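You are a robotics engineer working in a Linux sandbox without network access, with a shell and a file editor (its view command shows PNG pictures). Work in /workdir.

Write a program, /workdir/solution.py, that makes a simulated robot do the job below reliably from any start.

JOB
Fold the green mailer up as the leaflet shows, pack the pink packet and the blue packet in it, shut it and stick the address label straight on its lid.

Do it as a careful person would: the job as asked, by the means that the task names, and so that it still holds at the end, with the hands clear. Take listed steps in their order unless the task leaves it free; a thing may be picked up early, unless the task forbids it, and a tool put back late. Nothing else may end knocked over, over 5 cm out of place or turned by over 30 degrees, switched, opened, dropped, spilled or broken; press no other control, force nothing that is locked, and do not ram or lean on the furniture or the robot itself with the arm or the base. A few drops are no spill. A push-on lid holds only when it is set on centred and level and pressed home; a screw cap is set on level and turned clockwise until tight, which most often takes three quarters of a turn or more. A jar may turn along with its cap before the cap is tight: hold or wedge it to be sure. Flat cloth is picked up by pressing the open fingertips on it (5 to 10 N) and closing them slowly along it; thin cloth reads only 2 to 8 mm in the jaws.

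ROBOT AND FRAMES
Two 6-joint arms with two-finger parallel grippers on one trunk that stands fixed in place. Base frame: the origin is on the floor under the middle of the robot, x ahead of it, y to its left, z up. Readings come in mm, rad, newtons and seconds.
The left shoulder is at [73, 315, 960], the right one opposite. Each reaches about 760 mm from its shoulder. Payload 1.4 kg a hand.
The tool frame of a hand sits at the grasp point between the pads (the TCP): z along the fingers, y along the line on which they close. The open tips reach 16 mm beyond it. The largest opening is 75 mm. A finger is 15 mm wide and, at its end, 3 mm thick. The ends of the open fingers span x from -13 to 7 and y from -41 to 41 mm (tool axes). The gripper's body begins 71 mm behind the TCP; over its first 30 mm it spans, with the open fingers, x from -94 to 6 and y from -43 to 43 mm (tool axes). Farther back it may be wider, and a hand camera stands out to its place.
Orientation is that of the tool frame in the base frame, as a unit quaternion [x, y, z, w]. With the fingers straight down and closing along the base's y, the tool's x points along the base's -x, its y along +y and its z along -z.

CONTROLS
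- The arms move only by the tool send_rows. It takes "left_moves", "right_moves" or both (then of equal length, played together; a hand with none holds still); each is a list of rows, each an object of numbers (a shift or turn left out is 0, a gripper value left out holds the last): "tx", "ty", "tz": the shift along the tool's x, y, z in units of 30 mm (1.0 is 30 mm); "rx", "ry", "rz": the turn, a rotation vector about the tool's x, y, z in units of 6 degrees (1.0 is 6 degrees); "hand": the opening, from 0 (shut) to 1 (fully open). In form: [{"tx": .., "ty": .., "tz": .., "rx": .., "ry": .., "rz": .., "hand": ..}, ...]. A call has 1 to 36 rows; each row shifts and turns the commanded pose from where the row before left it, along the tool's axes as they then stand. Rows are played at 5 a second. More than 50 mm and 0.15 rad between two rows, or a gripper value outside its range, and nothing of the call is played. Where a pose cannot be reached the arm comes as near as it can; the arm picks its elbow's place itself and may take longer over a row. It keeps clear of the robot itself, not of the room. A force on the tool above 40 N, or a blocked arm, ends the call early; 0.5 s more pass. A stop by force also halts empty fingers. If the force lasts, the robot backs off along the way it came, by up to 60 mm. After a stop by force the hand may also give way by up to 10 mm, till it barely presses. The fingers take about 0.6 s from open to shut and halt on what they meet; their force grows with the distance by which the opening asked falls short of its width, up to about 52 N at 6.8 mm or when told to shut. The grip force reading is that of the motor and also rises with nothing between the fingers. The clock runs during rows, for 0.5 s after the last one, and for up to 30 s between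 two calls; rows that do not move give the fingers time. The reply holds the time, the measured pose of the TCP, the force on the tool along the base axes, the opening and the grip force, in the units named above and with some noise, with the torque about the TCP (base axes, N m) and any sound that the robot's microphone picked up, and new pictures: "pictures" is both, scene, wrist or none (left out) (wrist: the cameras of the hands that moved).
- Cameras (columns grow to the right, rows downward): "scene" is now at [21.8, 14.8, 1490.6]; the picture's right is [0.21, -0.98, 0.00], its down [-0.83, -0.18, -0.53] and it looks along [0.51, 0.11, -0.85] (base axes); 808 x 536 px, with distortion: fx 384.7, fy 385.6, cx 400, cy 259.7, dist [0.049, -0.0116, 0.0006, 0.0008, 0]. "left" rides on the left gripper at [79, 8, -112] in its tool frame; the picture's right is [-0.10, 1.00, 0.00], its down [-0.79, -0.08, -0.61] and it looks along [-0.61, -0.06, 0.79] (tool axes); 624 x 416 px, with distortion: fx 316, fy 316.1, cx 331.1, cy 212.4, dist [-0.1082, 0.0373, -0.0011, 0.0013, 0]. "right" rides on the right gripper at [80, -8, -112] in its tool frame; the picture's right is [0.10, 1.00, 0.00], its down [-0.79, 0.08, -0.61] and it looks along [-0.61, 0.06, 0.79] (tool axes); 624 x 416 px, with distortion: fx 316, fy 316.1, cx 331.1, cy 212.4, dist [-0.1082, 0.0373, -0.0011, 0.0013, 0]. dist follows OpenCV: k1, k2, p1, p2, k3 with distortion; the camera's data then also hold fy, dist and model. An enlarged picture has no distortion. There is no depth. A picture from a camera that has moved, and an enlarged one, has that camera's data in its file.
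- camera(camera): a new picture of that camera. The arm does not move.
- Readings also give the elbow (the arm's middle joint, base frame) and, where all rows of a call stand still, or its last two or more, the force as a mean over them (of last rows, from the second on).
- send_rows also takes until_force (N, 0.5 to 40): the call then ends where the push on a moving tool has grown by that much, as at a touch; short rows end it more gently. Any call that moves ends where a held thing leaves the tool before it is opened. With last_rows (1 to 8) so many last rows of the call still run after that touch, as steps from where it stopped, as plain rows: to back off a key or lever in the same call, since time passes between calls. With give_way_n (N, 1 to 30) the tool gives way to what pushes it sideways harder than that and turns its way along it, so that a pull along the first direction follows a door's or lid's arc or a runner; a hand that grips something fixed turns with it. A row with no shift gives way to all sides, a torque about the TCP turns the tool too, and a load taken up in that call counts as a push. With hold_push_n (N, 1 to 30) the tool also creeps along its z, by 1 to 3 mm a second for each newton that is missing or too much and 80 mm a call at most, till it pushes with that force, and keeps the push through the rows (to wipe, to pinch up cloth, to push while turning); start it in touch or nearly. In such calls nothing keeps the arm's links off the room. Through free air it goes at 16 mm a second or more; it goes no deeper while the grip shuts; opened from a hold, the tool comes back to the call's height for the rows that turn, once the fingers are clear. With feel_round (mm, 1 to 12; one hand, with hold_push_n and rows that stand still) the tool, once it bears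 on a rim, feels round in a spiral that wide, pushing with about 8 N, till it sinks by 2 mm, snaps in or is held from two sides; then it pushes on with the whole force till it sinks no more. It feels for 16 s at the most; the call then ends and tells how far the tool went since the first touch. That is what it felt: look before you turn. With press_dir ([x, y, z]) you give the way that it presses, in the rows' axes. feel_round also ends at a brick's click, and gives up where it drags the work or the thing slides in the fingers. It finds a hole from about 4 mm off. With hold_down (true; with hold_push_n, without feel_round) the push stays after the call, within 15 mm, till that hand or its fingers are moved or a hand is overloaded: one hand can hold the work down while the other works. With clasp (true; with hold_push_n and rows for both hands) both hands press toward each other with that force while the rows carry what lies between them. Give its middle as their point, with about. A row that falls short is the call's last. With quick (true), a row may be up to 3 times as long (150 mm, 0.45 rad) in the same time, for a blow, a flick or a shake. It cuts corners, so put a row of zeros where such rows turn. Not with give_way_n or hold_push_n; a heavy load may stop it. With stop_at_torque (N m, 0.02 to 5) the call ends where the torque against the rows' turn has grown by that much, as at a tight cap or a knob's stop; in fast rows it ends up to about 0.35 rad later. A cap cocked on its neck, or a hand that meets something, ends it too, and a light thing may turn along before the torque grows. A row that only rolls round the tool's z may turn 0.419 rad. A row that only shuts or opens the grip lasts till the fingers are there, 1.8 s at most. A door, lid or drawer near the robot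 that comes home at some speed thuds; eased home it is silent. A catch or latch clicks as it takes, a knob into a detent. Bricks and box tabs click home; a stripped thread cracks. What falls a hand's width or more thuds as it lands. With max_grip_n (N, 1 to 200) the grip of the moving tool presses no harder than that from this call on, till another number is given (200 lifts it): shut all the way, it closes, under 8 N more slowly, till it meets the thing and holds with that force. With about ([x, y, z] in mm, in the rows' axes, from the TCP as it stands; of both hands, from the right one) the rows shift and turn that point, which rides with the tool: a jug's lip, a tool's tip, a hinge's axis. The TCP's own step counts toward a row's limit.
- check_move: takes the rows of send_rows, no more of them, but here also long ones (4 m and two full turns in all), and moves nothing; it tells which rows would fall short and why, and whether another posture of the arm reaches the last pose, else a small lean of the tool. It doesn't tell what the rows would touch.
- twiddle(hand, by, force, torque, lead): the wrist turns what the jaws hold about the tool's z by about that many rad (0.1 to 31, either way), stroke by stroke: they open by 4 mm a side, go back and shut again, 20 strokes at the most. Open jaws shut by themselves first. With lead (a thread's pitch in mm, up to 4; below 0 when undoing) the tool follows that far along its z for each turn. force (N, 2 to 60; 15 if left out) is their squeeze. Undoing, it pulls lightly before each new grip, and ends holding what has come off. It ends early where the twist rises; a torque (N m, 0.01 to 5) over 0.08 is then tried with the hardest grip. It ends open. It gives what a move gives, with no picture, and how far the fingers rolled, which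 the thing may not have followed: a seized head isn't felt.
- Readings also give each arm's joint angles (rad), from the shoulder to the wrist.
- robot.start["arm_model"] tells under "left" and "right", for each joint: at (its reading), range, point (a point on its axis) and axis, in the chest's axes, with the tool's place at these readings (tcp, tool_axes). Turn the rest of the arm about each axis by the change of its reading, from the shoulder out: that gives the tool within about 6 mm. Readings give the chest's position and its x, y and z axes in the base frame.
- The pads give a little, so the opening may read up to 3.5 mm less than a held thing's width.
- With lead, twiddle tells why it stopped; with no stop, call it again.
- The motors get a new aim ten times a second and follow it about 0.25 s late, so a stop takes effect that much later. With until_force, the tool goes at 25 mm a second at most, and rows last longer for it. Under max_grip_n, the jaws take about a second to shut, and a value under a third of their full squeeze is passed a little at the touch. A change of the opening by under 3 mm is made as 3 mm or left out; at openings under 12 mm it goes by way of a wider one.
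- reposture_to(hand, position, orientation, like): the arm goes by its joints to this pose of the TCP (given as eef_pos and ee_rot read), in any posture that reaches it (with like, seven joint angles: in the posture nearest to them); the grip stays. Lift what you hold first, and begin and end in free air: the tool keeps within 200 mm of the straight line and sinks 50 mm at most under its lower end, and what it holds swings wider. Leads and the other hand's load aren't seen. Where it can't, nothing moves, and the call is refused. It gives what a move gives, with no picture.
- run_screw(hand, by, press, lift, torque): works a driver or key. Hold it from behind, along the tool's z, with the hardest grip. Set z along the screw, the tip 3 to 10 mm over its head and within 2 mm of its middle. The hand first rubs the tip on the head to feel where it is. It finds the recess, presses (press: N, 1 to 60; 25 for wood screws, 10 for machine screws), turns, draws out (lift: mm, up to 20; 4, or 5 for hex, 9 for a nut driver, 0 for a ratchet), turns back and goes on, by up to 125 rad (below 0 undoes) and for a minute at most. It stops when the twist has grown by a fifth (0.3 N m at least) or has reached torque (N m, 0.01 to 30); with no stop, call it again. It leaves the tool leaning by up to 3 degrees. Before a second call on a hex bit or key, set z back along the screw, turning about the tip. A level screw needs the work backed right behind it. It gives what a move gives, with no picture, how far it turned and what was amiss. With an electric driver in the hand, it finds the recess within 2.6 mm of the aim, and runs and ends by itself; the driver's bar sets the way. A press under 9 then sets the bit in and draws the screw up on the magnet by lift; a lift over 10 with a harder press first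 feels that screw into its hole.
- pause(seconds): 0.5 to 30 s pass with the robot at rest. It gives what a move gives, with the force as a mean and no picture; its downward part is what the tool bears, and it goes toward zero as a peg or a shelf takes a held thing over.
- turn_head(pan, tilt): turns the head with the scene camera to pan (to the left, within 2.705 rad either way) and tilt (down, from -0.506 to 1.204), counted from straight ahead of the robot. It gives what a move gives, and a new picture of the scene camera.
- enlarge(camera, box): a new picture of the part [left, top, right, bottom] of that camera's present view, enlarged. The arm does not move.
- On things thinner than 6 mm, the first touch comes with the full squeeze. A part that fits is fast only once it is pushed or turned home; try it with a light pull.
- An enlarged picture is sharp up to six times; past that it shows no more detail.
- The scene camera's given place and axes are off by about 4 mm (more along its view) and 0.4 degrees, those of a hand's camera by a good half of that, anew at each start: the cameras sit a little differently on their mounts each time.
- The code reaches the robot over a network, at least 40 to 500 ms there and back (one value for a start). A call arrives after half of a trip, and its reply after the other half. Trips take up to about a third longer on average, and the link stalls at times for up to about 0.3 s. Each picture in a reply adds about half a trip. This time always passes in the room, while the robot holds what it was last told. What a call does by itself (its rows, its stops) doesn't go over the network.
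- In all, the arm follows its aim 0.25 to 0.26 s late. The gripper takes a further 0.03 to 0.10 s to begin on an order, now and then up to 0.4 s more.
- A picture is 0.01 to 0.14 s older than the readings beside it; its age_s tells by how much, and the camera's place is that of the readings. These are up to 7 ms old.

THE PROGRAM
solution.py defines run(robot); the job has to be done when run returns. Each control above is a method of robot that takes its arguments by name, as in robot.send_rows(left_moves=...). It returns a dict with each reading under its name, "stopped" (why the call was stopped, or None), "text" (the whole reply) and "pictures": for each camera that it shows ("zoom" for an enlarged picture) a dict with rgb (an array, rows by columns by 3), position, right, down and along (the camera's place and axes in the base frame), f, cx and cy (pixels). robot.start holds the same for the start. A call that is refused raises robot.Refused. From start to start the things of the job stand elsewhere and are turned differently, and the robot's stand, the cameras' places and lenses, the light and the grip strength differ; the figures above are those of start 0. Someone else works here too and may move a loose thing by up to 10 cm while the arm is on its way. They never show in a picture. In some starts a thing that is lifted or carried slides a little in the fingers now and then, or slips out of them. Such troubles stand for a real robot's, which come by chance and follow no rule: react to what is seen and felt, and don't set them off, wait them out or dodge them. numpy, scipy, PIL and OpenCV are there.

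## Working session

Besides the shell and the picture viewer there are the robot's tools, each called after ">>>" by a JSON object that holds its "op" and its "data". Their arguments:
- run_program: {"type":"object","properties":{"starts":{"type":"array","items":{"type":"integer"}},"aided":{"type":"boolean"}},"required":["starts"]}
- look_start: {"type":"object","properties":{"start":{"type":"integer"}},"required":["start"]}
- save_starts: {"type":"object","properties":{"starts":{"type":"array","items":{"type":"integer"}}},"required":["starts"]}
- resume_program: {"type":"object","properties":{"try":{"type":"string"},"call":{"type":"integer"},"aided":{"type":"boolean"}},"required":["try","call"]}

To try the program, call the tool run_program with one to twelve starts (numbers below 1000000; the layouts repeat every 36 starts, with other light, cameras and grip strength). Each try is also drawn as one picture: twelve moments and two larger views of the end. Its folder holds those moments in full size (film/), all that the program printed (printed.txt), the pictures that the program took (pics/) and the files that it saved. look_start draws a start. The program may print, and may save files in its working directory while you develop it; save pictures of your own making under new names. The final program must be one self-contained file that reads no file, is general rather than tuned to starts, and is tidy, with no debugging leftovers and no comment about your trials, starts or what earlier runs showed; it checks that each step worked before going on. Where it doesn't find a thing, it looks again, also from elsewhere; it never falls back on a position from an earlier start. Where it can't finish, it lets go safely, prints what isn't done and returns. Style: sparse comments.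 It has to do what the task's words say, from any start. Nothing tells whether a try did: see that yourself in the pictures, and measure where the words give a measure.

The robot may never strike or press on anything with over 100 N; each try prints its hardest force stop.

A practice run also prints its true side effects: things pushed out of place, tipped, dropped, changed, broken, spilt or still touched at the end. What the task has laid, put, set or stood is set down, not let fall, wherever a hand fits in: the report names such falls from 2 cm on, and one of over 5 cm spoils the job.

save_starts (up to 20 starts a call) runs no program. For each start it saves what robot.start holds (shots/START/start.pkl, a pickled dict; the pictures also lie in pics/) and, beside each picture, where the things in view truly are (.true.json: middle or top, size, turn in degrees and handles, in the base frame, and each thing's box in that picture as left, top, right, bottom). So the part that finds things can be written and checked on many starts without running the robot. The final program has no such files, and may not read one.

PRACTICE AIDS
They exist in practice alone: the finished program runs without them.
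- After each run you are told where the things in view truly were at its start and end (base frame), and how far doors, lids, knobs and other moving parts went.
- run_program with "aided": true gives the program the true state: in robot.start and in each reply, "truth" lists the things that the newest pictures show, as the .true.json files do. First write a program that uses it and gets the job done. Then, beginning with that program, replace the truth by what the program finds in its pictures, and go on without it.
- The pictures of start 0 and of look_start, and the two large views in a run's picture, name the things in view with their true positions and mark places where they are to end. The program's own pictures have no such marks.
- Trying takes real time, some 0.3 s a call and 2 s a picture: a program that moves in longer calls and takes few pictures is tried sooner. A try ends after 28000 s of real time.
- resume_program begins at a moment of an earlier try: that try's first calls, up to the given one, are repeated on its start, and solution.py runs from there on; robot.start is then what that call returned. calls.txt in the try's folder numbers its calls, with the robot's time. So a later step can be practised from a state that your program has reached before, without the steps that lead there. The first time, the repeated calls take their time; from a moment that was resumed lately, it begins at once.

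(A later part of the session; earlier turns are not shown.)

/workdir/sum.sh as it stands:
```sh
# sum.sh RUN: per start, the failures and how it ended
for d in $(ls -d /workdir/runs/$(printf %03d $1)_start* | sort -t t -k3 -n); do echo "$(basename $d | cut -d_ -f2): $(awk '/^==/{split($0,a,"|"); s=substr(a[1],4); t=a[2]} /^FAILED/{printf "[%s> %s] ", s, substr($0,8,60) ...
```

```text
truly, parts that move: green mailer tuck flap turns from 90 (shut) to 0 (open) degrees: 0 at the start, 0 to 0 on the way, 0 at the end; green mailer lid turns from 90 (shut) to 0 (open) degrees: -0 at the start, -53.6 to 0.4 on the way, -34.5 at the end; green mailer left lid wing turns from 90 (shut) to 0 (open) degrees: -0 at the start, -0.9 to 0.2 on the way, -0.9 at the end; green mailer right lid wing turns from 90 (shut) to 0 (open) degrees: -0 at the start, -0 to 0.4 on the way, 0.4 at the end; green mailer left back ear turns from 90 (shut) to 0 (open) degrees: -0 at the start, -76.4 to 135.2 on the way, 89.5 at the end; green mailer left inner wall turns from 90 (shut) to 0 (open) degrees: -0 at the start, -0 to 111.7 on the way, 87.9 at the end; green mailer left wall top turns from 90 (shut) to 0 (open) degrees: -0 at the start, -0.2 to 98.8 on the way, 91.4 at the end; green mailer left outer wall turns from 90 (shut) to 0 (open) degrees: -0 at the start, -0 to 90.4 on the way, 89.6 at the end

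start 2023: the program ran to its end; ended at 1370 s after 575 calls; force stops 1, the hardest at 40 N; side effects: none; picture: runs/107_start2023/film.png
truly, at the start (base frame, mm): green mailer middle [484.0, -113.0, 742.0], turned -120.0 degrees; pink packet middle [351.0, 186.0, 749.0], turned 98.0 degrees; green mailer inside top [488.0, -115.0, 743.0], turned -120.0 degrees; blue packet middle [498.0, 286.0, 749.0], turned -90.0 degrees; address label middle [427.0, -411.0, 815.0], turned -98.0 degrees; green mailer right front ear middle [351.0, -164.0, 742.0], turned to -0.0 degrees (shut 90.0, open 0.0); green mailer right wall top middle [406.0, -247.0, 742.0], turned to -0.0 degrees (shut 90.0, open 0.0); green mailer right outer wall middle [424.0, -217.0, 742.0], turned to -0.0 degrees (shut 90.0, open 0.0); green mailer right inner wall middle [389.0, -276.0, 742.0], turned to -0.0 degrees (shut 90.0, open 0.0); green mailer front wall middle [406.0, -68.0, 742.0], turned to -0.0 degrees (shut 90.0, open 0.0); green mailer right back ear middle [506.0, -254.0, 742.0], turned to -0.0 degrees (shut 90.0, open 0.0); green mailer left front ear middle [463.0, 28.0, 742.0], turned to -0.0 degrees (shut 90.0, open 0.0); label feeder middle [464.0, -416.0, 777.0], turned -98.0 degrees; green mailer back wall middle [563.0, -159.0, 742.0], turned to -0.0 degrees (shut 90.0, open 0.0); green mailer right lid wing middle [590.0, -290.0, 742.0], turned to -0.0 degrees (shut 90.0, open 0.0); green mailer left outer wall middle [545.0, -9.0, 742.0], turned to -0.0 degrees (shut 90.0, open 0.0)
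truly, at the end (base frame, mm): green mailer middle [430.0, 25.0, 741.0], turned -109.0 degrees; pink packet middle [419.0, -6.0, 752.0], turned 161.0 degrees; green mailer inside top [433.0, 24.0, 743.0], turned -109.0 degrees; blue packet middle [498.0, 287.0, 749.0], turned -91.0 degrees; address label middle [427.0, -411.0, 815.0], turned -98.0 degrees; label feeder middle [464.0, -416.0, 777.0], turned -98.0 degrees; green mailer left wall top middle [457.0, 106.0, 804.0], turned to 91.0 degrees (shut 90.0, open 0.0); green mailer left front ear middle [426.0, 116.0, 772.0], turned to 89.5 degrees (shut 90.0, open 0.0); green mailer right lid wing middle [483.0, -99.0, 854.0], turned to 0.4 degrees (shut 90.0, open 0.0); green mailer left outer wall middle [458.0, 109.0, 773.0], turned to 89.6 degrees (shut 90.0, open 0.0); green mailer left inner wall middle [456.0, 102.0, 773.0], turned to 88.3 degrees (shut 90.0, open 0.0); teal swab middle [579.0, -548.0, 755.0], turned 6.0 degrees; green mailer left lid wing middle [548.0, 90.0, 853.0], turned to -0.2 degrees (shut 90.0, open 0.0); teal swab middle [582.0, -573.0, 755.0], turned 6.0 degrees
truly, parts that move: green mailer right front ear turns from 90 (shut) to 0 (open) degrees: -0 at the start, -68.4 to 145 on the way, 89.5 at the end; green mailer right wall top turns from 90 (shut) to 0 (open) degrees: -0 at the start, -0.1 to 90.9 on the way, 90.8 at the end; green mailer right outer wall turns from 90 (shut) to 0 (open) degrees: -0 at the start, -0 to 91 on the way, 89.6 at the end; green mailer right inner wall turns from 90 (shut) to 0 (open) degrees: -0 at the start, -0 to 110.3 on the way, 88.5 at the end; green mailer front wall turns from 90 (shut) to 0 (open) degrees: -0 at the start, -0 to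 158 on the way, 89.8 at the end; green mailer right back ear turns from 90 (shut) to 0 (open) degrees: -0 at the start, -46.8 to 142 on the way, 89.5 at the end; green mailer left front ear turns from 90 (shut) to 0 (open) degrees: -0 at the start, -68.4 to 143.1 on the way, 89.5 at the end; green mailer back wall turns from 90 (shut) to 0 (open) degrees: -0 at the start, -0 to 161.9 on the way, 89.3 at the end

start 3026: the program ran to its end; ended at 1104 s after 581 calls; force stops 0; side effects: none; picture: runs/107_start3026/film.png
truly, at the start (base frame, mm): green mailer middle [411.0, -113.0, 741.0], turned -120.0 degrees; pink packet middle [587.0, 105.0, 749.0], turned 84.0 degrees; green mailer inside top [415.0, -115.0, 743.0], turned -120.0 degrees; blue packet middle [511.0, 258.0, 749.0], turned 47.0 degrees; address label middle [604.0, -450.0, 815.0], turned -104.0 degrees; green mailer left front ear middle [391.0, 28.0, 741.0], turned to -0.0 degrees (shut 90.0, open 0.0); green mailer right outer wall middle [351.0, -217.0, 741.0], turned to -0.0 degrees (shut 90.0, open 0.0); green mailer right wall top middle [333.0, -247.0, 741.0], turned to 0.0 degrees (shut 90.0, open 0.0); green mailer right front ear middle [278.0, -164.0, 741.0], turned to -0.0 degrees (shut 90.0, open 0.0); green mailer right inner wall middle [316.0, -276.0, 741.0], turned to 0.0 degrees (shut 90.0, open 0.0); green mailer right back ear middle [432.0, -254.0, 741.0], turned to 0.0 degrees (shut 90.0, open 0.0); green mailer front wall middle [334.0, -67.0, 741.0], turned to 0.0 degrees (shut 90.0, open 0.0); green mailer back wall middle [490.0, -159.0, 741.0], turned to -0.0 degrees (shut 90.0, open 0.0); green mailer left wall top middle [490.0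, 21.0, 741.0], turned to 0.0 degrees (shut 90.0, open 0.0); green mailer left outer wall middle [472.0, -9.0, 741.0], turned to -0.0 degrees (shut 90.0, open 0.0); green mailer left inner wall middle [507.0, 50.0, 741.0], turned to 0.0 degrees (shut 90.0, open 0.0)
truly, at the end (base frame, mm): green mailer middle [426.0, -14.0, 741.0], turned -81.0 degrees; pink packet middle [435.0, -45.0, 752.0], turned -171.0 degrees; green mailer inside top [430.0, -13.0, 743.0], turned -81.0 degrees; blue packet middle [511.0, 258.0, 749.0], turned 47.0 degrees; address label middle [604.0, -450.0, 815.0], turned -104.0 degrees; green mailer left lid wing middle [498.0, 99.0, 855.0], turned to -0.5 degrees (shut 90.0, open 0.0); green mailer left wall top middle [412.0, 71.0, 804.0], turned to 90.9 degrees (shut 90.0, open 0.0); green mailer left front ear middle [380.0, 65.0, 772.0], turned to 89.5 degrees (shut 90.0, open 0.0); green mailer left outer wall middle [412.0, 74.0, 773.0], turned to 89.6 degrees (shut 90.0, open 0.0); green mailer left inner wall middle [413.0, 67.0, 773.0], turned to 88.5 degrees (shut 90.0, open 0.0); green mailer tuck flap middle [554.0, 7.0, 929.0], turned to 1.2 degrees (shut 90.0, open 0.0); green mailer right wall top middle [439.0, -98.0, 804.0], turned to 91.7 degrees (shut 90.0, open 0.0); teal swab middle [496.0, -660.0, 755.0], turned -4.0 degrees; green mailer lid middle [513.0, 0.0, 855.0], turned to -28.6 degrees (shut 90.0, open 0.0); green mailer right lid wing middle [528.0, -99.0, 855.0], turned to 1.1 degrees (shut 90.0, open 0.0)
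truly, parts that move: green mailer left front ear turns from 90 (shut) to 0 (open) degrees: -0 at the start, -66.5 to 141.1 on the way, 89.5 at the end; green mailer right outer wall turns from 90 (shut) to 0 (open) degrees: -0 at the start, -0.1 to 90.4 on the way, 89.6 at the end; green mailer right wall top turns from 90 (shut) to 0 (open) degrees: 0 at the start, 0 to 98 on the way, 91.7 at the end; green mailer right front ear turns from 90 (shut) to 0 (open) degrees: -0 at the start, -66.5 to 142.2 on the way, 89.5 at the end; green mailer right inner wall turns from 90 (shut) to 0 (open) degrees: 0 at the start, 0 to 113.2 on the way, 87.7 at the end; green mailer right back ear turns from 90 (shut) to 0 (open) degrees: 0 at the start, -41.1 to 142.4 on the way, 89.5 at the end; green mailer front wall turns from 90 (shut) to 0 (open) degrees: 0 at the start, 0 to 157.4 on the way, 89.4 at the end; green mailer back wall turns from 90 (shut) to 0 (open) degrees: -0 at the start, -0 to 158 on the way, 89.2 at the end

start 3005: the program ran to its end; ended at 1322 s after 648 calls; force stops 0; side effects: none; picture: runs/107_start3005/film.png
truly, at the start (base frame, mm): green mailer middle [441.0, 16.0, 742.0], turned 132.0 degrees; pink packet middle [265.0, 335.0, 749.0], turned -41.0 degrees; green mailer inside top [438.0, 14.0, 743.0], turned 132.0 degrees; blue packet middle [391.0, 377.0, 749.0], turned 142.0 degrees; address label middle [431.0, -332.0, 815.0], turned -67.0 degrees; green mailer lid middle [308.0, -104.0, 742.0], turned to -0.0 degrees (shut 90.0, open 0.0); green mailer back wall middle [374.0, -45.0, 742.0], turned to -0.0 degrees (shut 90.0, open 0.0); green mailer tuck flap middle [245.0, -162.0, 741.0], turned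 to 0.0 degrees (shut 90.0, open 0.0); green mailer left lid wing middle [375.0, -179.0, 742.0], turned to -0.0 degrees (shut 90.0, open 0.0); green mailer right lid wing middle [240.0, -30.0, 742.0], turned to -0.0 degrees (shut 90.0, open 0.0); green mailer right inner wall middle [314.0, 156.0, 742.0], turned to -0.0 degrees (shut 90.0, open 0.0); green mailer right wall top middle [337.0, 131.0, 742.0], turned to -0.0 degrees (shut 90.0, open 0.0); green mailer left back ear middle [449.0, -126.0, 742.0], turned to -0.0 degrees (shut 90.0, open 0.0); green mailer right back ear middle [300.0, 39.0, 742.0], turned to -0.0 degrees (shut 90.0, open 0.0); green mailer right outer wall middle [360.0, 105.0, 742.0], turned to -0.0 degrees (shut 90.0, open 0.0); green mailer right front ear middle [432.0, 158.0, 742.0], turned to -0.0 degrees (shut 90.0, open 0.0)
truly, at the end (base frame, mm): green mailer middle [400.0, -40.0, 741.0], turned -96.0 degrees; pink packet middle [405.0, -74.0, 752.0], turned -4.0 degrees; green mailer inside top [404.0, -40.0, 743.0], turned -96.0 degrees; blue packet middle [391.0, 377.0, 749.0], turned 142.0 degrees; address label middle [431.0, -332.0, 815.0], turned -67.0 degrees; teal swab middle [447.0, -454.0, 755.0], turned 6.0 degrees; teal swab middle [450.0, -478.0, 755.0], turned 6.0 degrees; label feeder middle [465.0, -318.0, 777.0], turned -67.0 degrees; oil stained swab middle [452.0, -503.0, 755.0], turned 6.0 degrees; teal swab middle [455.0, -528.0, 755.0], turned 6.0 degrees; swab rest middle [455.0, -528.0, 747.0], turned -84.0 degrees; teal swab middle [457.0, -553.0, 755.0], turned 6.0 degrees; teal swab middle [460.0, -578.0, 755.0], turned 6.0 degrees; mailer leaflet middle [591.0, 404.0, 873.0], turned -85.0 degrees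; green mailer right lid wing middle [481.0, -149.0, 853.0], turned to 1.0 degrees (shut 90.0, open 0.0); teal swab middle [462.0, -603.0, 755.0], turned 6.0 degrees
truly, parts that move: green mailer lid turns from 90 (shut) to 0 (open) degrees: -0 at the start, -52.5 to 5.6 on the way, -32.4 at the end; green mailer back wall turns from 90 (shut) to 0 (open) degrees: -0 at the start, -0 to 161.5 on the way, 89.2 at the end; green mailer tuck flap turns from 90 (shut) to 0 (open) degrees: 0 at the start, 0 to 0 on the way, -0 at the end; green mailer left lid wing turns from 90 (shut) to 0 (open) degrees: -0 at the start, -1.6 to 0.5 on the way, -1 at the end; green mailer right lid wing turns from 90 (shut) to 0 (open) degrees: -0 at the start, -0 to 1.2 on the way, 1 at the end; green mailer right inner wall turns from 90 (shut) to 0 (open) degrees: -0 at the start, -0 to 104.7 on the way, 88.1 at the end; green mailer right wall top turns from 90 (shut) to 0 (open) degrees: -0 at the start, -0.1 to 91.3 on the way, 91.2 at the end; green mailer left back ear turns from 90 (shut) to 0 (open) degrees: -0 at the start, -75.5 to 140 on the way, 89.5 at the end

start 3015: the program ran to its end; ended at 1451 s after 695 calls; force stops 0; side effects: none; picture: runs/107_start3015/film.png
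truly, at the start (base frame, mm): green mailer middle [535.0, -111.0, 742.0], turned 85.0 degrees; pink packet middle [475.0, 291.0, 749.0], turned 174.0 degrees; green mailer inside top [531.0, -111.0, 743.0], turned 85.0 degrees; blue packet middle [516.0, 187.0, 749.0], turned -34.0 degrees; address label middle [389.0, -369.0, 815.0], turned -124.0 degrees; green mailer right lid wing middle [365.0, 6.0, 742.0], turned to -0.0 degrees (shut 90.0, open 0.0); green mailer left lid wing middle [346.0, -194.0, 742.0], turned to -0.0 degrees (shut 90.0, open 0.0); green mailer tuck flap middle [271.0, -86.0, 741.0], turned to 0.0 degrees (shut 90.0, open 0.0); green mailer lid middle [356.0, -94.0, 742.0], turned to -0.0 degrees (shut 90.0, open 0.0); green mailer right back ear middle [456.0, 8.0, 742.0], turned to -0.0 degrees (shut 90.0, open 0.0); green mailer left back ear middle [436.0, -213.0, 742.0], turned to -0.0 degrees (shut 90.0, open 0.0); green mailer back wall middle [445.0, -102.0, 742.0], turned to -0.0 degrees (shut 90.0, open 0.0); green mailer right wall top middle [549.0, 43.0, 742.0], turned to -0.0 degrees (shut 90.0, open 0.0); green mailer right inner wall middle [552.0, 77.0, 742.0], turned to -0.0 degrees (shut 90.0, open 0.0); green mailer right outer wall middle [546.0, 9.0, 742.0], turned to -0.0 degrees (shut 90.0, open 0.0); label feeder middle [419.0, -390.0, 777.0], turned -124.0 degrees
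truly, at the end (base frame, mm): green mailer middle [391.0, -59.0, 741.0], turned -107.0 degrees; pink packet middle [386.0, -95.0, 752.0], turned 164.0 degrees; green mailer inside top [395.0, -60.0, 743.0], turned -107.0 degrees; blue packet middle [551.0, 373.0, 749.0], turned -4.0 degrees; address label middle [389.0, -369.0, 815.0], turned -124.0 degrees; label feeder middle [419.0, -390.0, 777.0], turned -124.0 degrees; green mailer right lid wing middle [441.0, -179.0, 858.0], turned to 0.4 degrees (shut 90.0, open 0.0); teal swab middle [421.0, -560.0, 755.0], turned -5.0 degrees; teal swab middle [419.0, -585.0, 755.0], turned -5.0 degrees; green mailer right wall top middle [366.0, -141.0, 805.0], turned to 82.3 degrees (shut 90.0, open 0.0); oil stained swab middle [417.0, -610.0, 755.0], turned -5.0 degrees; teal swab middle [415.0, -635.0, 755.0], turned -5.0 degrees; green mailer right outer wall middle [365.0, -144.0, 773.0], turned to 89.6 degrees (shut 90.0, open 0.0); swab rest middle [415.0, -635.0, 747.0], turned -95.0 degrees; green mailer right inner wall middle [367.0, -137.0, 774.0], turned to 97.0 degrees (shut 90.0, open 0.0); green mailer tuck flap middle [502.0, -92.0, 936.0], turned to 1.1 degrees (shut 90.0, open 0.0)
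truly, parts that move: green mailer right lid wing turns from 90 (shut) to 0 (open) degrees: -0 at the start, -0 to 0.4 on the way, 0.4 at the end; green mailer left lid wing turns from 90 (shut) to 0 (open) degrees: -0 at the start, -1.4 to 0.1 on the way, -0.7 at the end; green mailer tuck flap turns from 90 (shut) to 0 (open) degrees: 0 at the start, 0 to 1.3 on the way, 1.1 at the end; green mailer lid turns from 90 (shut) to 0 (open) degrees: -0 at the start, -39.1 to 11.6 on the way, -22.6 at the end; green mailer right back ear turns from 90 (shut) to 0 (open) degrees: -0 at the start, -13.4 to 140.7 on the way, 89.5 at the end; green mailer left back ear turns from 90 (shut) to 0 (open) degrees: -0 at the start, -32.5 to 139.5 on the way, 89.5 at the end; green mailer back wall turns from 90 (shut) to 0 (open) degrees: -0 at the start, -0 to 149.7 on the way, 89.2 at the end; green mailer right wall top turns from 90 (shut) to 0 (open) degrees: -0 at the start, -0.2 to 82.4 on the way, 82.3 at the end

start 4005: the program ran to its end; ended at 1598 s after 763 calls; force stops 0; side effects: none; picture: runs/107_start4005/film.png
truly, at the start (base frame, mm): green mailer middle [321.0, -78.0, 741.0], turned -73.0 degrees; pink packet middle [318.0, 300.0, 749.0], turned -88.0 degrees; green mailer inside top [325.0, -77.0, 743.0], turned -73.0 degrees; blue packet middle [428.0, 393.0, 749.0], turned -37.0 degrees; address label middle [453.0, -270.0, 815.0], turned -115.0 degrees; green mailer left inner wall middle [266.0, 103.0, 741.0], turned to 0.0 degrees (shut 90.0, open 0.0); green mailer front wall middle [235.0, -104.0, 741.0], turned to 0.0 degrees (shut 90.0, open 0.0); green mailer left wall top middle [276.0, 70.0, 741.0], turned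 to 0.0 degrees (shut 90.0, open 0.0); green mailer left outer wall middle [286.0, 37.0, 741.0], turned to -0.0 degrees (shut 90.0, open 0.0); green mailer left back ear middle [374.0, 55.0, 741.0], turned to 0.0 degrees (shut 90.0, open 0.0); green mailer left front ear middle [203.0, 2.0, 741.0], turned to -0.0 degrees (shut 90.0, open 0.0); green mailer right front ear middle [268.0, -210.0, 741.0], turned to -0.0 degrees (shut 90.0, open 0.0); green mailer right outer wall middle [356.0, -193.0, 741.0], turned to -0.0 degrees (shut 90.0, open 0.0); green mailer back wall middle [408.0, -51.0, 741.0], turned to -0.0 degrees (shut 90.0, open 0.0); green mailer left lid wing middle [464.0, 71.0, 741.0], turned to 0.0 degrees (shut 90.0, open 0.0); green mailer right wall top middle [366.0, -226.0, 741.0], turned to 0.0 degrees (shut 90.0, open 0.0)
truly, at the end (base frame, mm): green mailer middle [395.0, -64.0, 741.0], turned -108.0 degrees; pink packet middle [391.0, -99.0, 752.0], turned -18.0 degrees; green mailer inside top [399.0, -65.0, 743.0], turned -108.0 degrees; blue packet middle [428.0, 393.0, 749.0], turned -37.0 degrees; address label middle [453.0, -270.0, 815.0], turned -115.0 degrees; teal swab middle [339.0, -533.0, 755.0], turned -6.0 degrees; teal swab middle [337.0, -558.0, 755.0], turned -6.0 degrees; green mailer right lid wing middle [443.0, -185.0, 858.0], turned to 0.5 degrees (shut 90.0, open 0.0); swab rest middle [331.0, -608.0, 747.0], turned -96.0 degrees; label feeder middle [486.0, -286.0, 777.0], turned -115.0 degrees; green mailer right wall top middle [369.0, -145.0, 805.0], turned to 80.4 degrees (shut 90.0, open 0.0); green mailer right outer wall middle [368.0, -148.0, 773.0], turned to 89.6 degrees (shut 90.0, open 0.0); green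 mailer right inner wall middle [370.0, -142.0, 775.0], turned to 98.9 degrees (shut 90.0, open 0.0); green mailer tuck flap middle [505.0, -99.0, 936.0], turned to -0.0 degrees (shut 90.0, open 0.0); green mailer lid middle [473.0, -89.0, 857.0], turned to -22.3 degrees (shut 90.0, open 0.0)
truly, parts that move: green mailer left inner wall turns from 90 (shut) to 0 (open) degrees: 0 at the start, 0 to 110.6 on the way, 88.7 at the end; green mailer front wall turns from 90 (shut) to 0 (open) degrees: 0 at the start, 0 to 157.9 on the way, 89.4 at the end; green mailer left wall top turns from 90 (shut) to 0 (open) degrees: 0 at the start, -0.1 to 96.7 on the way, 90.6 at the end; green mailer left outer wall turns from 90 (shut) to 0 (open) degrees: -0 at the start, -0 to 90.4 on the way, 89.6 at the end; green mailer left back ear turns from 90 (shut) to 0 (open) degrees: 0 at the start, -31.3 to 136.7 on the way, 89.5 at the end; green mailer left front ear turns from 90 (shut) to 0 (open) degrees: -0 at the start, -68.3 to 139.6 on the way, 89.5 at the end; green mailer right front ear turns from 90 (shut) to 0 (open) degrees: -0 at the start, -68.3 to 143.7 on the way, 89.5 at the end; green mailer right outer wall turns from 90 (shut) to 0 (open) degrees: -0 at the start, -0 to 90.5 on the way, 89.6 at the end

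start 4020: the program ran to its end; ended at 1222 s after 590 calls; force stops 0; side effects: none; picture: runs/107_start4020/film.png
truly, at the start (base frame, mm): green mailer middle [436.0, -132.0, 741.0], turned -105.0 degrees; pink packet middle [416.0, 154.0, 749.0], turned 43.0 degrees; green mailer inside top [440.0, -133.0, 743.0], turned -105.0 degrees; blue packet middle [543.0, 253.0, 749.0], turned 24.0 degrees; address label middle [624.0, -416.0, 815.0], turned -122.0 degrees; green mailer left front ear middle [380.0, -1.0, 741.0], turned to -0.0 degrees (shut 90.0, open 0.0); green mailer left inner wall middle [487.0, 51.0, 741.0], turned to 0.0 degrees (shut 90.0, open 0.0); green mailer left wall top middle [477.0, 18.0, 741.0], turned to 0.0 degrees (shut 90.0, open 0.0); green mailer left outer wall middle [468.0, -16.0, 741.0], turned to -0.0 degrees (shut 90.0, open 0.0); green mailer front wall middle [349.0, -108.0, 741.0], turned to 0.0 degrees (shut 90.0, open 0.0); green mailer right front ear middle [321.0, -215.0, 741.0], turned to -0.0 degrees (shut 90.0, open 0.0); green mailer right outer wall middle [404.0, -247.0, 741.0], turned to -0.0 degrees (shut 90.0, open 0.0); green mailer right wall top middle [395.0, -281.0, 741.0], turned to 0.0 degrees (shut 90.0, open 0.0); green mailer left back ear middle [552.0, -48.0, 741.0], turned to 0.0 degrees (shut 90.0, open 0.0); green mailer right inner wall middle [386.0, -314.0, 741.0], turned to 0.0 degrees (shut 90.0, open 0.0); green mailer back wall middle [524.0, -156.0, 741.0], turned to -0.0 degrees (shut 90.0, open 0.0)
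truly, at the end (base frame, mm): green mailer middle [415.0, -81.0, 741.0], turned -85.0 degrees; pink packet middle [420.0, -113.0, 752.0], turned 4.0 degrees; green mailer inside top [419.0, -80.0, 743.0], turned -85.0 degrees; blue packet middle [543.0, 253.0, 749.0], turned 24.0 degrees; address label middle [624.0, -416.0, 815.0], turned -122.0 degrees; green mailer right wall top middle [422.0, -166.0, 805.0], turned to 90.4 degrees (shut 90.0, open 0.0); green mailer right lid wing middle [514.0, -173.0, 854.0], turned to 1.0 degrees (shut 90.0, open 0.0); green mailer right outer wall middle [423.0, -169.0, 773.0], turned to 89.6 degrees (shut 90.0, open 0.0); green mailer left lid wing middle [497.0, 27.0, 853.0], turned to -0.7 degrees (shut 90.0, open 0.0); green mailer right inner wall middle [422.0, -162.0, 773.0], turned to 89.0 degrees (shut 90.0, open 0.0); green mailer left wall top middle [407.0, 4.0, 805.0], turned to 90.4 degrees (shut 90.0, open 0.0); green mailer left front ear middle [374.0, 1.0, 772.0], turned to 89.5 degrees (shut 90.0, open 0.0); green mailer left outer wall middle [407.0, 7.0, 773.0], turned to 89.6 degrees (shut 90.0, open 0.0); green mailer left inner wall middle [407.0, 0.0, 773.0], turned to 89.0 degrees (shut 90.0, open 0.0); teal swab middle [485.0, -673.0, 755.0], turned -5.0 degrees; green mailer front wall middle [356.0, -86.0, 773.0], turned to 89.7 degrees (shut 90.0, open 0.0)
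truly, parts that move: green mailer left front ear turns from 90 (shut) to 0 (open) degrees: -0 at the start, -74.6 to 141.1 on the way, 89.5 at the end; green mailer left inner wall turns from 90 (shut) to 0 (open) degrees: 0 at the start, 0 to 113.3 on the way, 89 at the end; green mailer left wall top turns from 90 (shut) to 0 (open) degrees: 0 at the start, -0.1 to 98.2 on the way, 90.4 at the end; green mailer left outer wall turns from 90 (shut) to 0 (open) degrees: -0 at the start, -0.1 to 90.4 on the way, 89.6 at the end; green mailer front wall turns from 90 (shut) to 0 (open) degrees: 0 at the start, 0 to 159.9 on the way, 89.7 at the end; green mailer right front ear turns from 90 (shut) to 0 (open) degrees: -0 at the start, -74.6 to 141.5 on the way, 89.5 at the end; green mailer right outer wall turns from 90 (shut) to 0 (open) degrees: -0 at the start, -0 to 90.4 on the way, 89.6 at the end; green mailer right wall top turns from 90 (shut) to 0 (open) degrees: 0 at the start, -0.1 to 92.5 on the way, 90.4 at the end
```

```bash
cd /workdir && sh sum.sh 107; grep -h hover runs/107_start*/log.txt | cut -c1-110
```

```text
start435: [5 fold the left back ear > the card does not follow the hand ] [15 pack the pink packet > there is no room to carry the pink packet ] UNTIL @17 pack the blue packet  call 559 t 1041.2 real 1962 cpu 90
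start436: UNTIL @15 pack the blue packet  call 570 t 1162.3 real 2137 cpu 89
start1003: [5 raise the back wall > the front wall slid in the fingers ] UNTIL @17 pack the blue packet  call 580 t 1206.4 real 2225 cpu 66
start1010: [1 lay the blank out > the pink packet is not in the fingers ] [2 lay the blank out > there is no room to carry the pink packet ] [6 raise the back wall > the front wall slid in the fingers ] UNTIL @18 pack the blue packet  call 587 t 1143.3 real 2124 cpu 105
start1013: [4 raise the back wall > the front wall slid in the fingers ] UNTIL @16 pack the blue packet  call 611 t 1469.8 real 2619 cpu 150
start2001: [1 lay the blank out > the pink packet was moved ] [4 raise the front wall > a finger strays on the card ] [6 raise the back wall > the front wall slipped from the fingers ] UNTIL @18 pack the blue packet  call 635 t 1251.1 real 2250 cpu 95
start2023: [5 raise the back wall > the front wall slipped from the fingers ] UNTIL @17 pack the blue packet  call 574 t 1362.5 real 2369 cpu 87
start3005: [5 raise the back wall > the left arm does not reach ] [16 pack the pink packet > there is no room to carry the pink packet ] UNTIL @18 pack the blue packet  call 647 t 1317.9 real 2519 cpu 139
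start3015: [4 raise the back wall > the front wall slipped from the fingers ] [12 lock the right side > the tabs of a side wall did not click ] UNTIL @17 pack the blue packet  call 694 t 1446.0 real 2718 cpu 96
start3026: [4 raise the back wall > the front wall slipped from the fingers ] UNTIL @16 pack the blue packet  call 580 t 1100.2 real 2138 cpu 91
start4005: [4 raise the back wall > the card does not follow the hand ] [12 lock the right side > the tabs of a side wall did not click ] [13 lock the right side > the tabs of a side wall did not click ] [14 lock the right side > the tabs of a side wall did not click ] [15 lock the right side > the tabs of a side wall did not click ] UNTIL @20 pack the blue packet  call 762 t 1593.0 real 3193 cpu 153
start4020: [4 raise the back wall > the card does not follow the hand ] UNTIL @17 pack the blue packet  call 589 t 1216.7 real 2326 cpu 74
  hover s034 blue far 1.64 [570, 185, 749] 90 1.64 true [572, 190, 752] -88 tilt 3
  hover s084 pink far 1.54 [467, 351, 749] 63 1.54 true [470, 357, 749] 62
  hover s030 pink far 1.52 [586, 108, 749] 84 1.52 true [587, 105, 749] 84
  hover s038 pink far 1.53 [551, 125, 749] 89 1.53 true [553, 123, 749] 89
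  hover s084 pink far 1.50 [620, 329, 747] -3 1.50 true [623, 325, 749] 176
  hover s089 pink far 1.59 [282, 388, 749] 113 1.59 true [286, 386, 749] 111
  hover s030 pink far 1.55 [437, 163, 749] -124 1.06 true [468, 212, 749] -125
  hover s035 pink far 1.53 [472, 209, 749] 56 1.53 true [468, 212, 749] -125
  hover s094 pink far 1.48 [325, 276, 747] 3 1.48 true [321, 279, 749] -177
  hover s034 pink far 1.56 [354, 184, 749] -82 1.56 true [351, 186, 749] 98
  hover s082 pink far 1.56 [333, 316, 747] 5 1.56 true [330, 317, 749] -174
  hover s096 pink far 1.47 [336, 297, 749] -49 1.47 true [330, 298, 749] -50
  hover s030 blue far 1.25 [517, 181, 749] -33 1.25 true [516, 187, 749] -34
  hover s096 pink far 1.45 [476, 286, 749] 173 1.45 true [475, 291, 749] 174
  hover s034 pink far 1.63 [585, 107, 749] 84 1.63 true [587, 105, 749] 84
  hover s081 pink far 1.62 [614, 330, 747] -3 1.62 true [617, 327, 749] 177
  hover s094 pink far 1.50 [319, 303, 749] 91 1.50 true [318, 300, 749] -88
  hover s032 pink far 1.53 [417, 155, 749] 45 1.53 true [416, 154, 749] 43
  hover s077 pink far 1.54 [411, 227, 747] -5 1.54 true [410, 225, 749] -6
  hover s030 blue far 1.30 [366, 179, 749] 139 1.30 true [358, 181, 749] -41
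  hover s082 pink far 1.51 [296, 146, 749] -150 1.51 true [289, 148, 749] 30
  hover s030 blue far 0.74 [422, 242, 749] 146 0.80 true [428, 245, 749] -33
  hover s033 pink far 1.40 [571, 225, 749] 118 1.40 true [577, 228, 749] -63
  hover s084 pink far 1.44 [371, 382, 747] -3 1.44 true [376, 385, 749] -2
```

```bash
cd /workdir && for s in 3015 4005; do echo "#### $s"; awk '/== .* raise the back wall/{p=1} p' runs/107_start$s/log.txt | grep -v "miss \[" | cut -c1-200 | grep -v "^  glance\|^  find\|^  route" | head -120; done
```

```text
#### 3015
== 4 raise the back wall | call 234 t 551.1 real 891 cpu 31
  plan raise the back wall [-5, 31, 17, 77, 26, 18, 24, 184, 17] {}
  plan break the back crease [41, 13, 57] {}
  lid off [-4. -2.  0.]
INJECT loss
FAILED the front wall slipped from the fingers 
* s059 failed [357, -30, 742] -91 tilt 1 back=43 open [2.0, 0.0]
  look s060 435 0 [349, -26, 740] -82 true [348, -21, 742] -82 Rfe=-39
== 5 raise the back wall | call 275 t 636.3 real 1099 cpu 40
  plan raise the back wall [-5, 28, 8, 43, 22, -11, 33, 184, 17] {'card room': (4, 9)}
  plan break the back crease [36, 19, 17] {'card room': (4, 1)}
  lid off [-6. -5. -1.]
!! 721.2 left hand out of reach, approached as far as the arm can: row 1 (row 1: the arm would meet the robot's body; short by 7.0 mm and 0.035 rad)
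  look s063 457 1 [348, -26, 740] -83 true [347, -21, 741] -83 Rfe=-31
== 6 fold the left back ear | call 338 t 760.9 real 1428 cpu 49
  plan fold an ear [36, -26, -48, -30, 21, 36, 1, 87] {}
  look s065 456 1 [348, -26, 740] -83 true [347, -21, 741] -83 Rfe=-31
== 7 fold the left front ear | call 367 t 815.7 real 1526 cpu 50
  elsewhere fold an ear -3.0 9.0 [ 2. -5. -1.]
  plan move the box [1, 0, 0, 0, 0, 0] {}
  look s067 445 2 [368, -4, 740] -91 true [367, 1, 741] -91 Lfe=-31
  plan fold an ear [34, 11, -64, -26, 20, 35, 0, 90] {}
  look s069 447 2 [368, -4, 740] -91 true [367, 1, 741] -91 Rfe=-31
== 8 fold the right back ear | call 408 t 900.4 real 1662 cpu 59
  plan fold an ear [36, -20, -51, -29, 20, 35, 1, 90] {'right fingers': (6, 1)}
  look s071 451 2 [368, -4, 740] -91 true [367, 1, 741] -91 Rfe=-31
== 9 fold the right front ear | call 441 t 962.4 real 1768 cpu 64
  elsewhere fold an ear -2.0 6.0 [ 9. 44.  6.]
  plan move the box [1, 0, 0, 0, 0, 0] {}
  look s073 453 5 [375, 44, 740] -84 true [374, 49, 742] -84 Lfe=84
  plan fold an ear [32, 5, -45, -30, 19, 34, 0, 89] {'right fingers': (6, 4)}
  look s075 433 5 [375, 44, 740] -84 true [374, 49, 741] -84 Lfe=84(88)
== 10 stand the back wall up | call 481 t 1056.4 real 1934 cpu 81
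  plan stand the back wall up [1, 30] {}
  look s077 423 5 [378, 44, 740] -86 true [377, 49, 741] -86 Lfe=84(88)
== 11 bend the right side up | call 492 t 1077.2 real 1963 cpu 81
  plan tip the box [64, 3, -7] {}
  look s079 417 5 [379, 46, 740] -86 true [378, 51, 741] -86 Lfe=84(89)
== 12 lock the right side | call 504 t 1109.2 real 2017 cpu 82
  elsewhere roll a side wall -21.0 10.0 [44. 86. 12.]
  plan move the box [1, 0, 0, 0, 0, 0] {}
  look s081 411 4 [411, 87, 740] -78 true [410, 92, 741] -78 Lbe=82 Lfe=84(89)
  plan roll a side wall [19, -25, 20, 35, 0, 90] {}
  shut 84.0 [-1.  2. 25.]
FF 1187.4 28 [-3.  3. 28.] 18 [-4. -3. 18.] ['roll_side', 'lock_side']
  seat 24 [ 9. -3. -1.] [-0.  1. 26.]
FF 1190.8 26 [-2.  2. 26.] 28 [-0.  4. 28.] ['roll_side', 'lock_side']
  seat 27 [ 9. -3.  2.] [-0.  4. 28.]
FF 1192.5 25 [-2.  2. 25.] 30 [-2.  4. 30.] ['roll_side', 'lock_side']
  seat 30 [ 9. -4.  2.] [-2.  4. 30.]
FAILED the tabs of a side wall did not click 
* s083 failed [410, 92, 741] -78 Lbe=82 Lfe=84 Rbe=82 Rfe=84 Ri=68 Ro=52 Rt=44 back=83 front=86 open [0.0, 19.8]
  look s084 426 5 [411, 87, 740] -78 true [410, 92, 741] -78 Lbe=82 Lfe=84(88)
== 13 lock the right side | call 565 t 1215.1 real 2223 cpu 88
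  plan roll a side wall [19, -26, 21, 36, 2, 90] {'hands': (4, 4)}
  shut 84.0 [-1.  1. 21.]
  seat 24 [ 6. -4. -1.] [-3.  2. 25.]
FF 1254.4 23 [-1.  1. 23.] 27 [-2.  1. 27.] ['roll_side', 'lock_side']
  seat 27 [ 7. -4.  2.] [-2.  1. 27.]
FF 1256.1 23 [-1.  0. 23.] 27 [-2.  2. 27.] ['roll_side', 'lock_side']
  seat 30 [ 7. -5.  3.] [-2.  2. 27.]
!! 1259.3 heard: click, click
  look s086 370 5 [412, 86, 740] -78 true [411, 92, 741] -78 Lbe=82 Lfe=84
== 14 bend the left side up | call 596 t 1273.9 real 2357 cpu 90
  plan tip the box [58, 5, -6] {}
  look s088 355 4 [412, 86, 740] -77 true [411, 92, 741] -77 Lbe=81 Lfe=83 Lo=28
== 15 lock the left side | call 609 t 1302.1 real 2405 cpu 91
  elsewhere roll a side wall -8.0 8.0 [ 25. -67. -17.]
  plan move the box [1, 0, 0, 0, 0, 0] {}
  look s090 376 4 [390, -65, 740] -107 true [390, -59, 741] -107 Ri=97(90) Rt=82(90)
  plan roll a side wall [19, -25, 20, 35, 0, 90] {}
  shut 204.0 [ 1. -1. 23.]
  lean 8 160.0 [-1. -1. 25.] [-1.  0. -3.]
  level 154.0 [ 0. -1. 24.]
  lean 12 120.0 [ 0.  1. 21.] [ 2. -8. -1.]
  level 88.0 [-0.  1. 21.]
!! 1386.4 heard: click, click
  seat 24 [ 1. -0. -1.] [-4.  1. 25.]
  look s092 333 3 [391, -64, 740] -107 true [391, -59, 741] -107 Ri=97(90) Rt=82(90)
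== 16 pack the pink packet | call 668 t 1407.1 real 2646 cpu 95
  look s093 333 3 [391, -64, 740] -107 true [391, -59, 741] -107 Ri=97(90) Rt=82(90)
  plan carry the pink packet [-1, 180, 0, 24, 16, 6, 35] {}
  hover s096 pink far 1.45 [476, 286, 749] 173 1.45 true [475, 291, 749] 174
  set [ 1. -1. -1.]
  look s098 321 3 [391, -64, 740] -107 true [391, -59, 741] -107 Ri=97(90) Rt=82(90)
  look s099 333 3 [391, -64, 740] -107 true [391, -59, 741] -107 Ri=97(90) Rt=82(90)
== 17 pack the blue packet | call 694 t 1446.0 real 2718 cpu 96
UNTIL
#### 4005
== 4 raise the back wall | call 145 t 337.7 real 556 cpu 22
  elsewhere raise the back wall 1.0 7.0 [ -1. -45.  -1.]
  plan move the box [1, 0, 0, 0, 0, 0] {}
  look s041 421 0 [363, -43, 740] -92 true [362, -45, 742] -92 Rfe=-39
  plan raise the back wall [-5, 33, 12, 91, 26, 16, 25, 184, 17] {}
  plan break the back crease [40, 12, 111] {}
  lid off [-3. -5. -1.]
INJECT loss
FAILED the card does not follow the hand 
* s044 failed [331, -45, 745] -92 tilt 2 Lfe=-36 back=65 lid=3 open [2.3, 0.0]
  look s045 430 2 [331, -42, 740] -90 true [329, -43, 741] -90 Rfe=-38
== 5 raise the back wall | call 209 t 476.2 real 902 cpu 51
  plan raise the back wall [-5, 33, 11, 61, 26, 50, 4, 179, 18] {'right room': (3, 5)}
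  plan break the back crease [40, 7, 93] {}
  lid off [ 0. -2.  2.]
!! 556.3 left hand out of reach, approached as far as the arm can: row 1 (row 1: the arm would meet the robot's body; short by 4.0 mm and 0.017 rad)
  look s048 458 1 [328, -42, 740] -90 true [327, -44, 741] -90 Rfe=-31
== 6 fold the left back ear | call 266 t 596.2 real 1221 cpu 59
  plan fold an ear [36, -26, -48, -30, 22, 36, 1, 88] {}
  look s050 451 0 [328, -42, 740] -90 true [327, -44, 741] -90 Rfe=-31
== 7 fold the left front ear | call 300 t 655.6 real 1335 cpu 61
  elsewhere fold an ear -2.0 10.0 [  0. -49. -11.]
  plan move the box [1, 0, 0, 0, 0, 0] {}
  look s052 424 1 [363, -48, 740] -101 true [362, -50, 741] -101 Rfe=-31
  plan fold an ear [33, 12, -62, -30, 21, 36, 1, 93] {}
  look s054 426 1 [364, -48, 740] -101 true [362, -49, 741] -101 Rfe=-31
== 8 fold the right back ear | call 337 t 739.2 real 1475 cpu 72
  elsewhere fold an ear -2.0 7.0 [ -0. -26. -15.]
  plan move the box [1, 0, 0, 0, 0, 0] {}
  look s056 442 5 [366, -27, 740] -106 true [365, -29, 741] -106 Rbe=-13
  plan fold an ear [36, -34, -43, 23, 20, 37, -1, 89] {}
  look s058 437 6 [366, -27, 740] -105 true [365, -29, 741] -105 Rbe=80
== 9 fold the right front ear | call 378 t 841.8 real 1663 cpu 92
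  elsewhere fold an ear -10.0 4.0 [ 0. 37.  8.]
  plan move the box [1, 0, 0, 0, 0, 0] {}
  look s060 429 10 [366, 37, 740] -82 true [365, 35, 742] -82 Lfe=82
  plan fold an ear [33, 5, -46, -30, 20, 35, 0, 90] {'right fingers': (5, 4)}
  look s062 425 7 [366, 37, 740] -82 true [365, 35, 741] -82 Lfe=82
== 10 stand the back wall up | call 420 t 939.2 real 1840 cpu 109
  plan stand the back wall up [1, 31] {}
  look s064 421 13 [367, 37, 740] -83 true [366, 35, 741] -83 Lfe=82
== 11 bend the right side up | call 431 t 959.3 real 1869 cpu 110
  plan tip the box [64, 3, -7] {}
  look s066 398 14 [366, 39, 740] -84 true [364, 37, 741] -84 
== 12 lock the right side | call 443 t 989.6 real 1919 cpu 111
  elsewhere roll a side wall -17.0 5.0 [ 57.  -1. -19.]
  plan move the box [1, 0, 0, 0, 0, 0] {}
  look s068 399 3 [421, -1, 740] -110 true [420, -3, 741] -109 Ro=31
  plan roll a side wall [18, -31, 22, 36, 0, 89] {}
  shut 82.0 [-0. -0. 21.]
FF 1076.2 22 [ 1.  0. 22.] 28 [-1.  1. 28.] ['roll_side', 'lock_side']
  seat 24 [ 3.  2. -3.] [-1.  1. 28.]
FF 1077.9 22 [ 1. -0. 22.] 30 [-2.  1. 30.] ['roll_side', 'lock_side']
  seat 27 [ 3.  2. -2.] [-2.  1. 30.]
FF 1079.6 21 [-1. -1. 21.] 32 [-2.  2. 32.] ['roll_side', 'lock_side']
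  seat 30 [ 3.  2. -2.] [-2.  2. 32.]
FAILED the tabs of a side wall did not click 
* s070 failed [420, -3, 741] -109 Lbe=78 Lfe=82 Rbe=81 Rfe=85 Ri=69 Ro=52 Rt=38 back=83 open [0.0, 19.0]
  look s071 415 4 [422, 0, 740] -110 true [420, -3, 741] -109 Ri=69(48) Ro=52 Rt=38(47)
== 13 lock the right side | call 500 t 1102.3 real 2143 cpu 123
  plan roll a side wall [17, -31, 20, 37, 8, 91] {'hands': (6, 4)}
  shut 87.0 [ 1.  0. 21.]
FF 1154.3 21 [ 1. -0. 21.] 27 [ 0.  1. 27.] ['roll_side', 'lock_side']
  seat 24 [-2.  1. -3.] [ 0.  1. 27.]
FF 1156.1 22 [ 2.  0. 22.] 29 [-0.  1. 28.] ['roll_side', 'lock_side']
  seat 27 [-2.  2. -2.] [-0.  1. 28.]
FF 1157.8 22 [ 2. -1. 22.] 32 [-1.  1. 32.] ['roll_side', 'lock_side']
  seat 30 [-1.  2. -2.] [-1.  1. 32.]
FAILED the tabs of a side wall did not click 
* s073 failed [420, -3, 741] -109 Lbe=78 Lfe=82 Rbe=81 Rfe=85 Ri=72 Ro=52 Rt=42 back=82 open [0.0, 19.6]
  look s074 419 4 [422, 0, 740] -109 true [420, -3, 741] -109 Ri=72(63) Ro=52 Rt=42(48)
== 14 lock the right side | call 542 t 1181.3 real 2307 cpu 128
  plan roll a side wall [13, -29, 23, 23, -15, 23] {}
  shut 82.0 [ 0.  0. 23.]
FF 1225.9 21 [-0. -1. 21.] 27 [-3.  2. 27.] ['roll_side', 'lock_side']
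  seat 24 [ 2.  1. -3.] [-3.  2. 27.]
FF 1227.6 21 [ 0. -1. 21.] 30 [-2.  1. 30.] ['roll_side', 'lock_side']
  seat 27 [ 2.  2. -1.] [-2.  1. 30.]
FF 1229.3 22 [ 0. -1. 22.] 32 [-1.  2. 32.] ['roll_side', 'lock_side']
  seat 30 [ 2.  2. -1.] [-1.  2. 32.]
FAILED the tabs of a side wall did not click 
* s076 failed [421, -2, 741] -109 Lbe=78 Lfe=82 Rbe=81 Rfe=85 Ri=72 Ro=52 Rt=42 back=82 open [0.0, 18.3]
  look s077 420 3 [423, 0, 740] -109 true [421, -2, 741] -109 Ri=72(68) Ro=52 Rt=42
== 15 lock the right side | call 578 t 1251.2 real 2440 cpu 133
  plan roll a side wall [17, -32, 21, 36, 8, 89] {}
  shut 81.0 [ 1. -0. 22.]
  seat 24 [-1.  1. -4.] [-2.  1. 26.]
FF 1300.5 22 [-0.  1. 22.] 28 [-2.  1. 28.] ['roll_side', 'lock_side']
  seat 27 [-1.  2. -1.] [-2.  1. 28.]
FF 1302.2 22 [ 0. -0. 22.] 31 [-2. -0. 31.] ['roll_side', 'lock_side']
  seat 30 [-1.  2. -1.] [-2. -0. 31.]
FAILED the tabs of a side wall did not click 
* s079 failed [421, -2, 741] -109 Lbe=78 Lfe=82 Rbe=81 Rfe=84 Ri=72 Ro=52 Rt=42 back=82 front=86 open [0.0, 19.0]
  look s080 421 3 [423, 1, 740] -109 true [421, -2, 741] -109 Ri=72 Ro=52 Rt=42
== 16 lock the right side | call 617 t 1324.9 real 2606 cpu 138
  plan roll a side wall [20, -36, 20, 38, 9, 90] {}
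  shut 82.0 [-0. -0. 21.]
  seat 24 [-4.  2. -3.] [-2. -1. 25.]
FF 1374.7 21 [ 1.  0. 21.] 27 [-3. -0. 27.] ['roll_side', 'lock_side']
  seat 27 [-3.  3. -1.] [-3. -0. 27.]
FF 1376.4 20 [-1.  0. 20.] 28 [ 2.  2. 28.] ['roll_side', 'lock_side']
  seat 30 [-3.  3. -1.] [ 2.  2. 28.]
!! 1378.9 heard: click, click
  look s082 368 10 [423, 1, 740] -109 true [422, -1, 741] -109 Rt=80(90)
== 17 bend the left side up | call 653 t 1394.2 real 2779 cpu 141
  elsewhere tip the box -36.0 15.0 [-0. -0.  0.]
  plan move the box [1, 0, 0, 0, 0, 0] {}
  look s084 373 6 [365, -2, 740] -90 true [363, -4, 741] -90 
  plan tip the box [64, 5, -6] {}
  look s086 374 5 [363, 3, 740] -91 true [362, 1, 741] -91 
== 18 lock the left side | call 677 t 1446.4 real 2889 cpu 143
  elsewhere roll a side wall -34.0 7.0 [ 31. -64. -17.]
  plan move the box [1, 0, 0, 0, 0, 0] {}
  look s088 325 22 [395, -64, 740] -108 true [394, -65, 741] -108 Rt=80(90)
  plan roll a side wall [19, -25, 20, 35, 0, 90] {}
FF 1515.6 3 [-2.  0.  3.] 28 [-4. -3. 27.] ['guide', 'guide']
  shut 194.0 [-2. -2. 26.]
  lean 8 154.0 [-3. -4. 26.] [ 0. -0. -2.]
  level 150.0 [-3. -4. 25.]
  lean 12 118.0 [-2. -4. 26.] [-1. -5. -0.]
```

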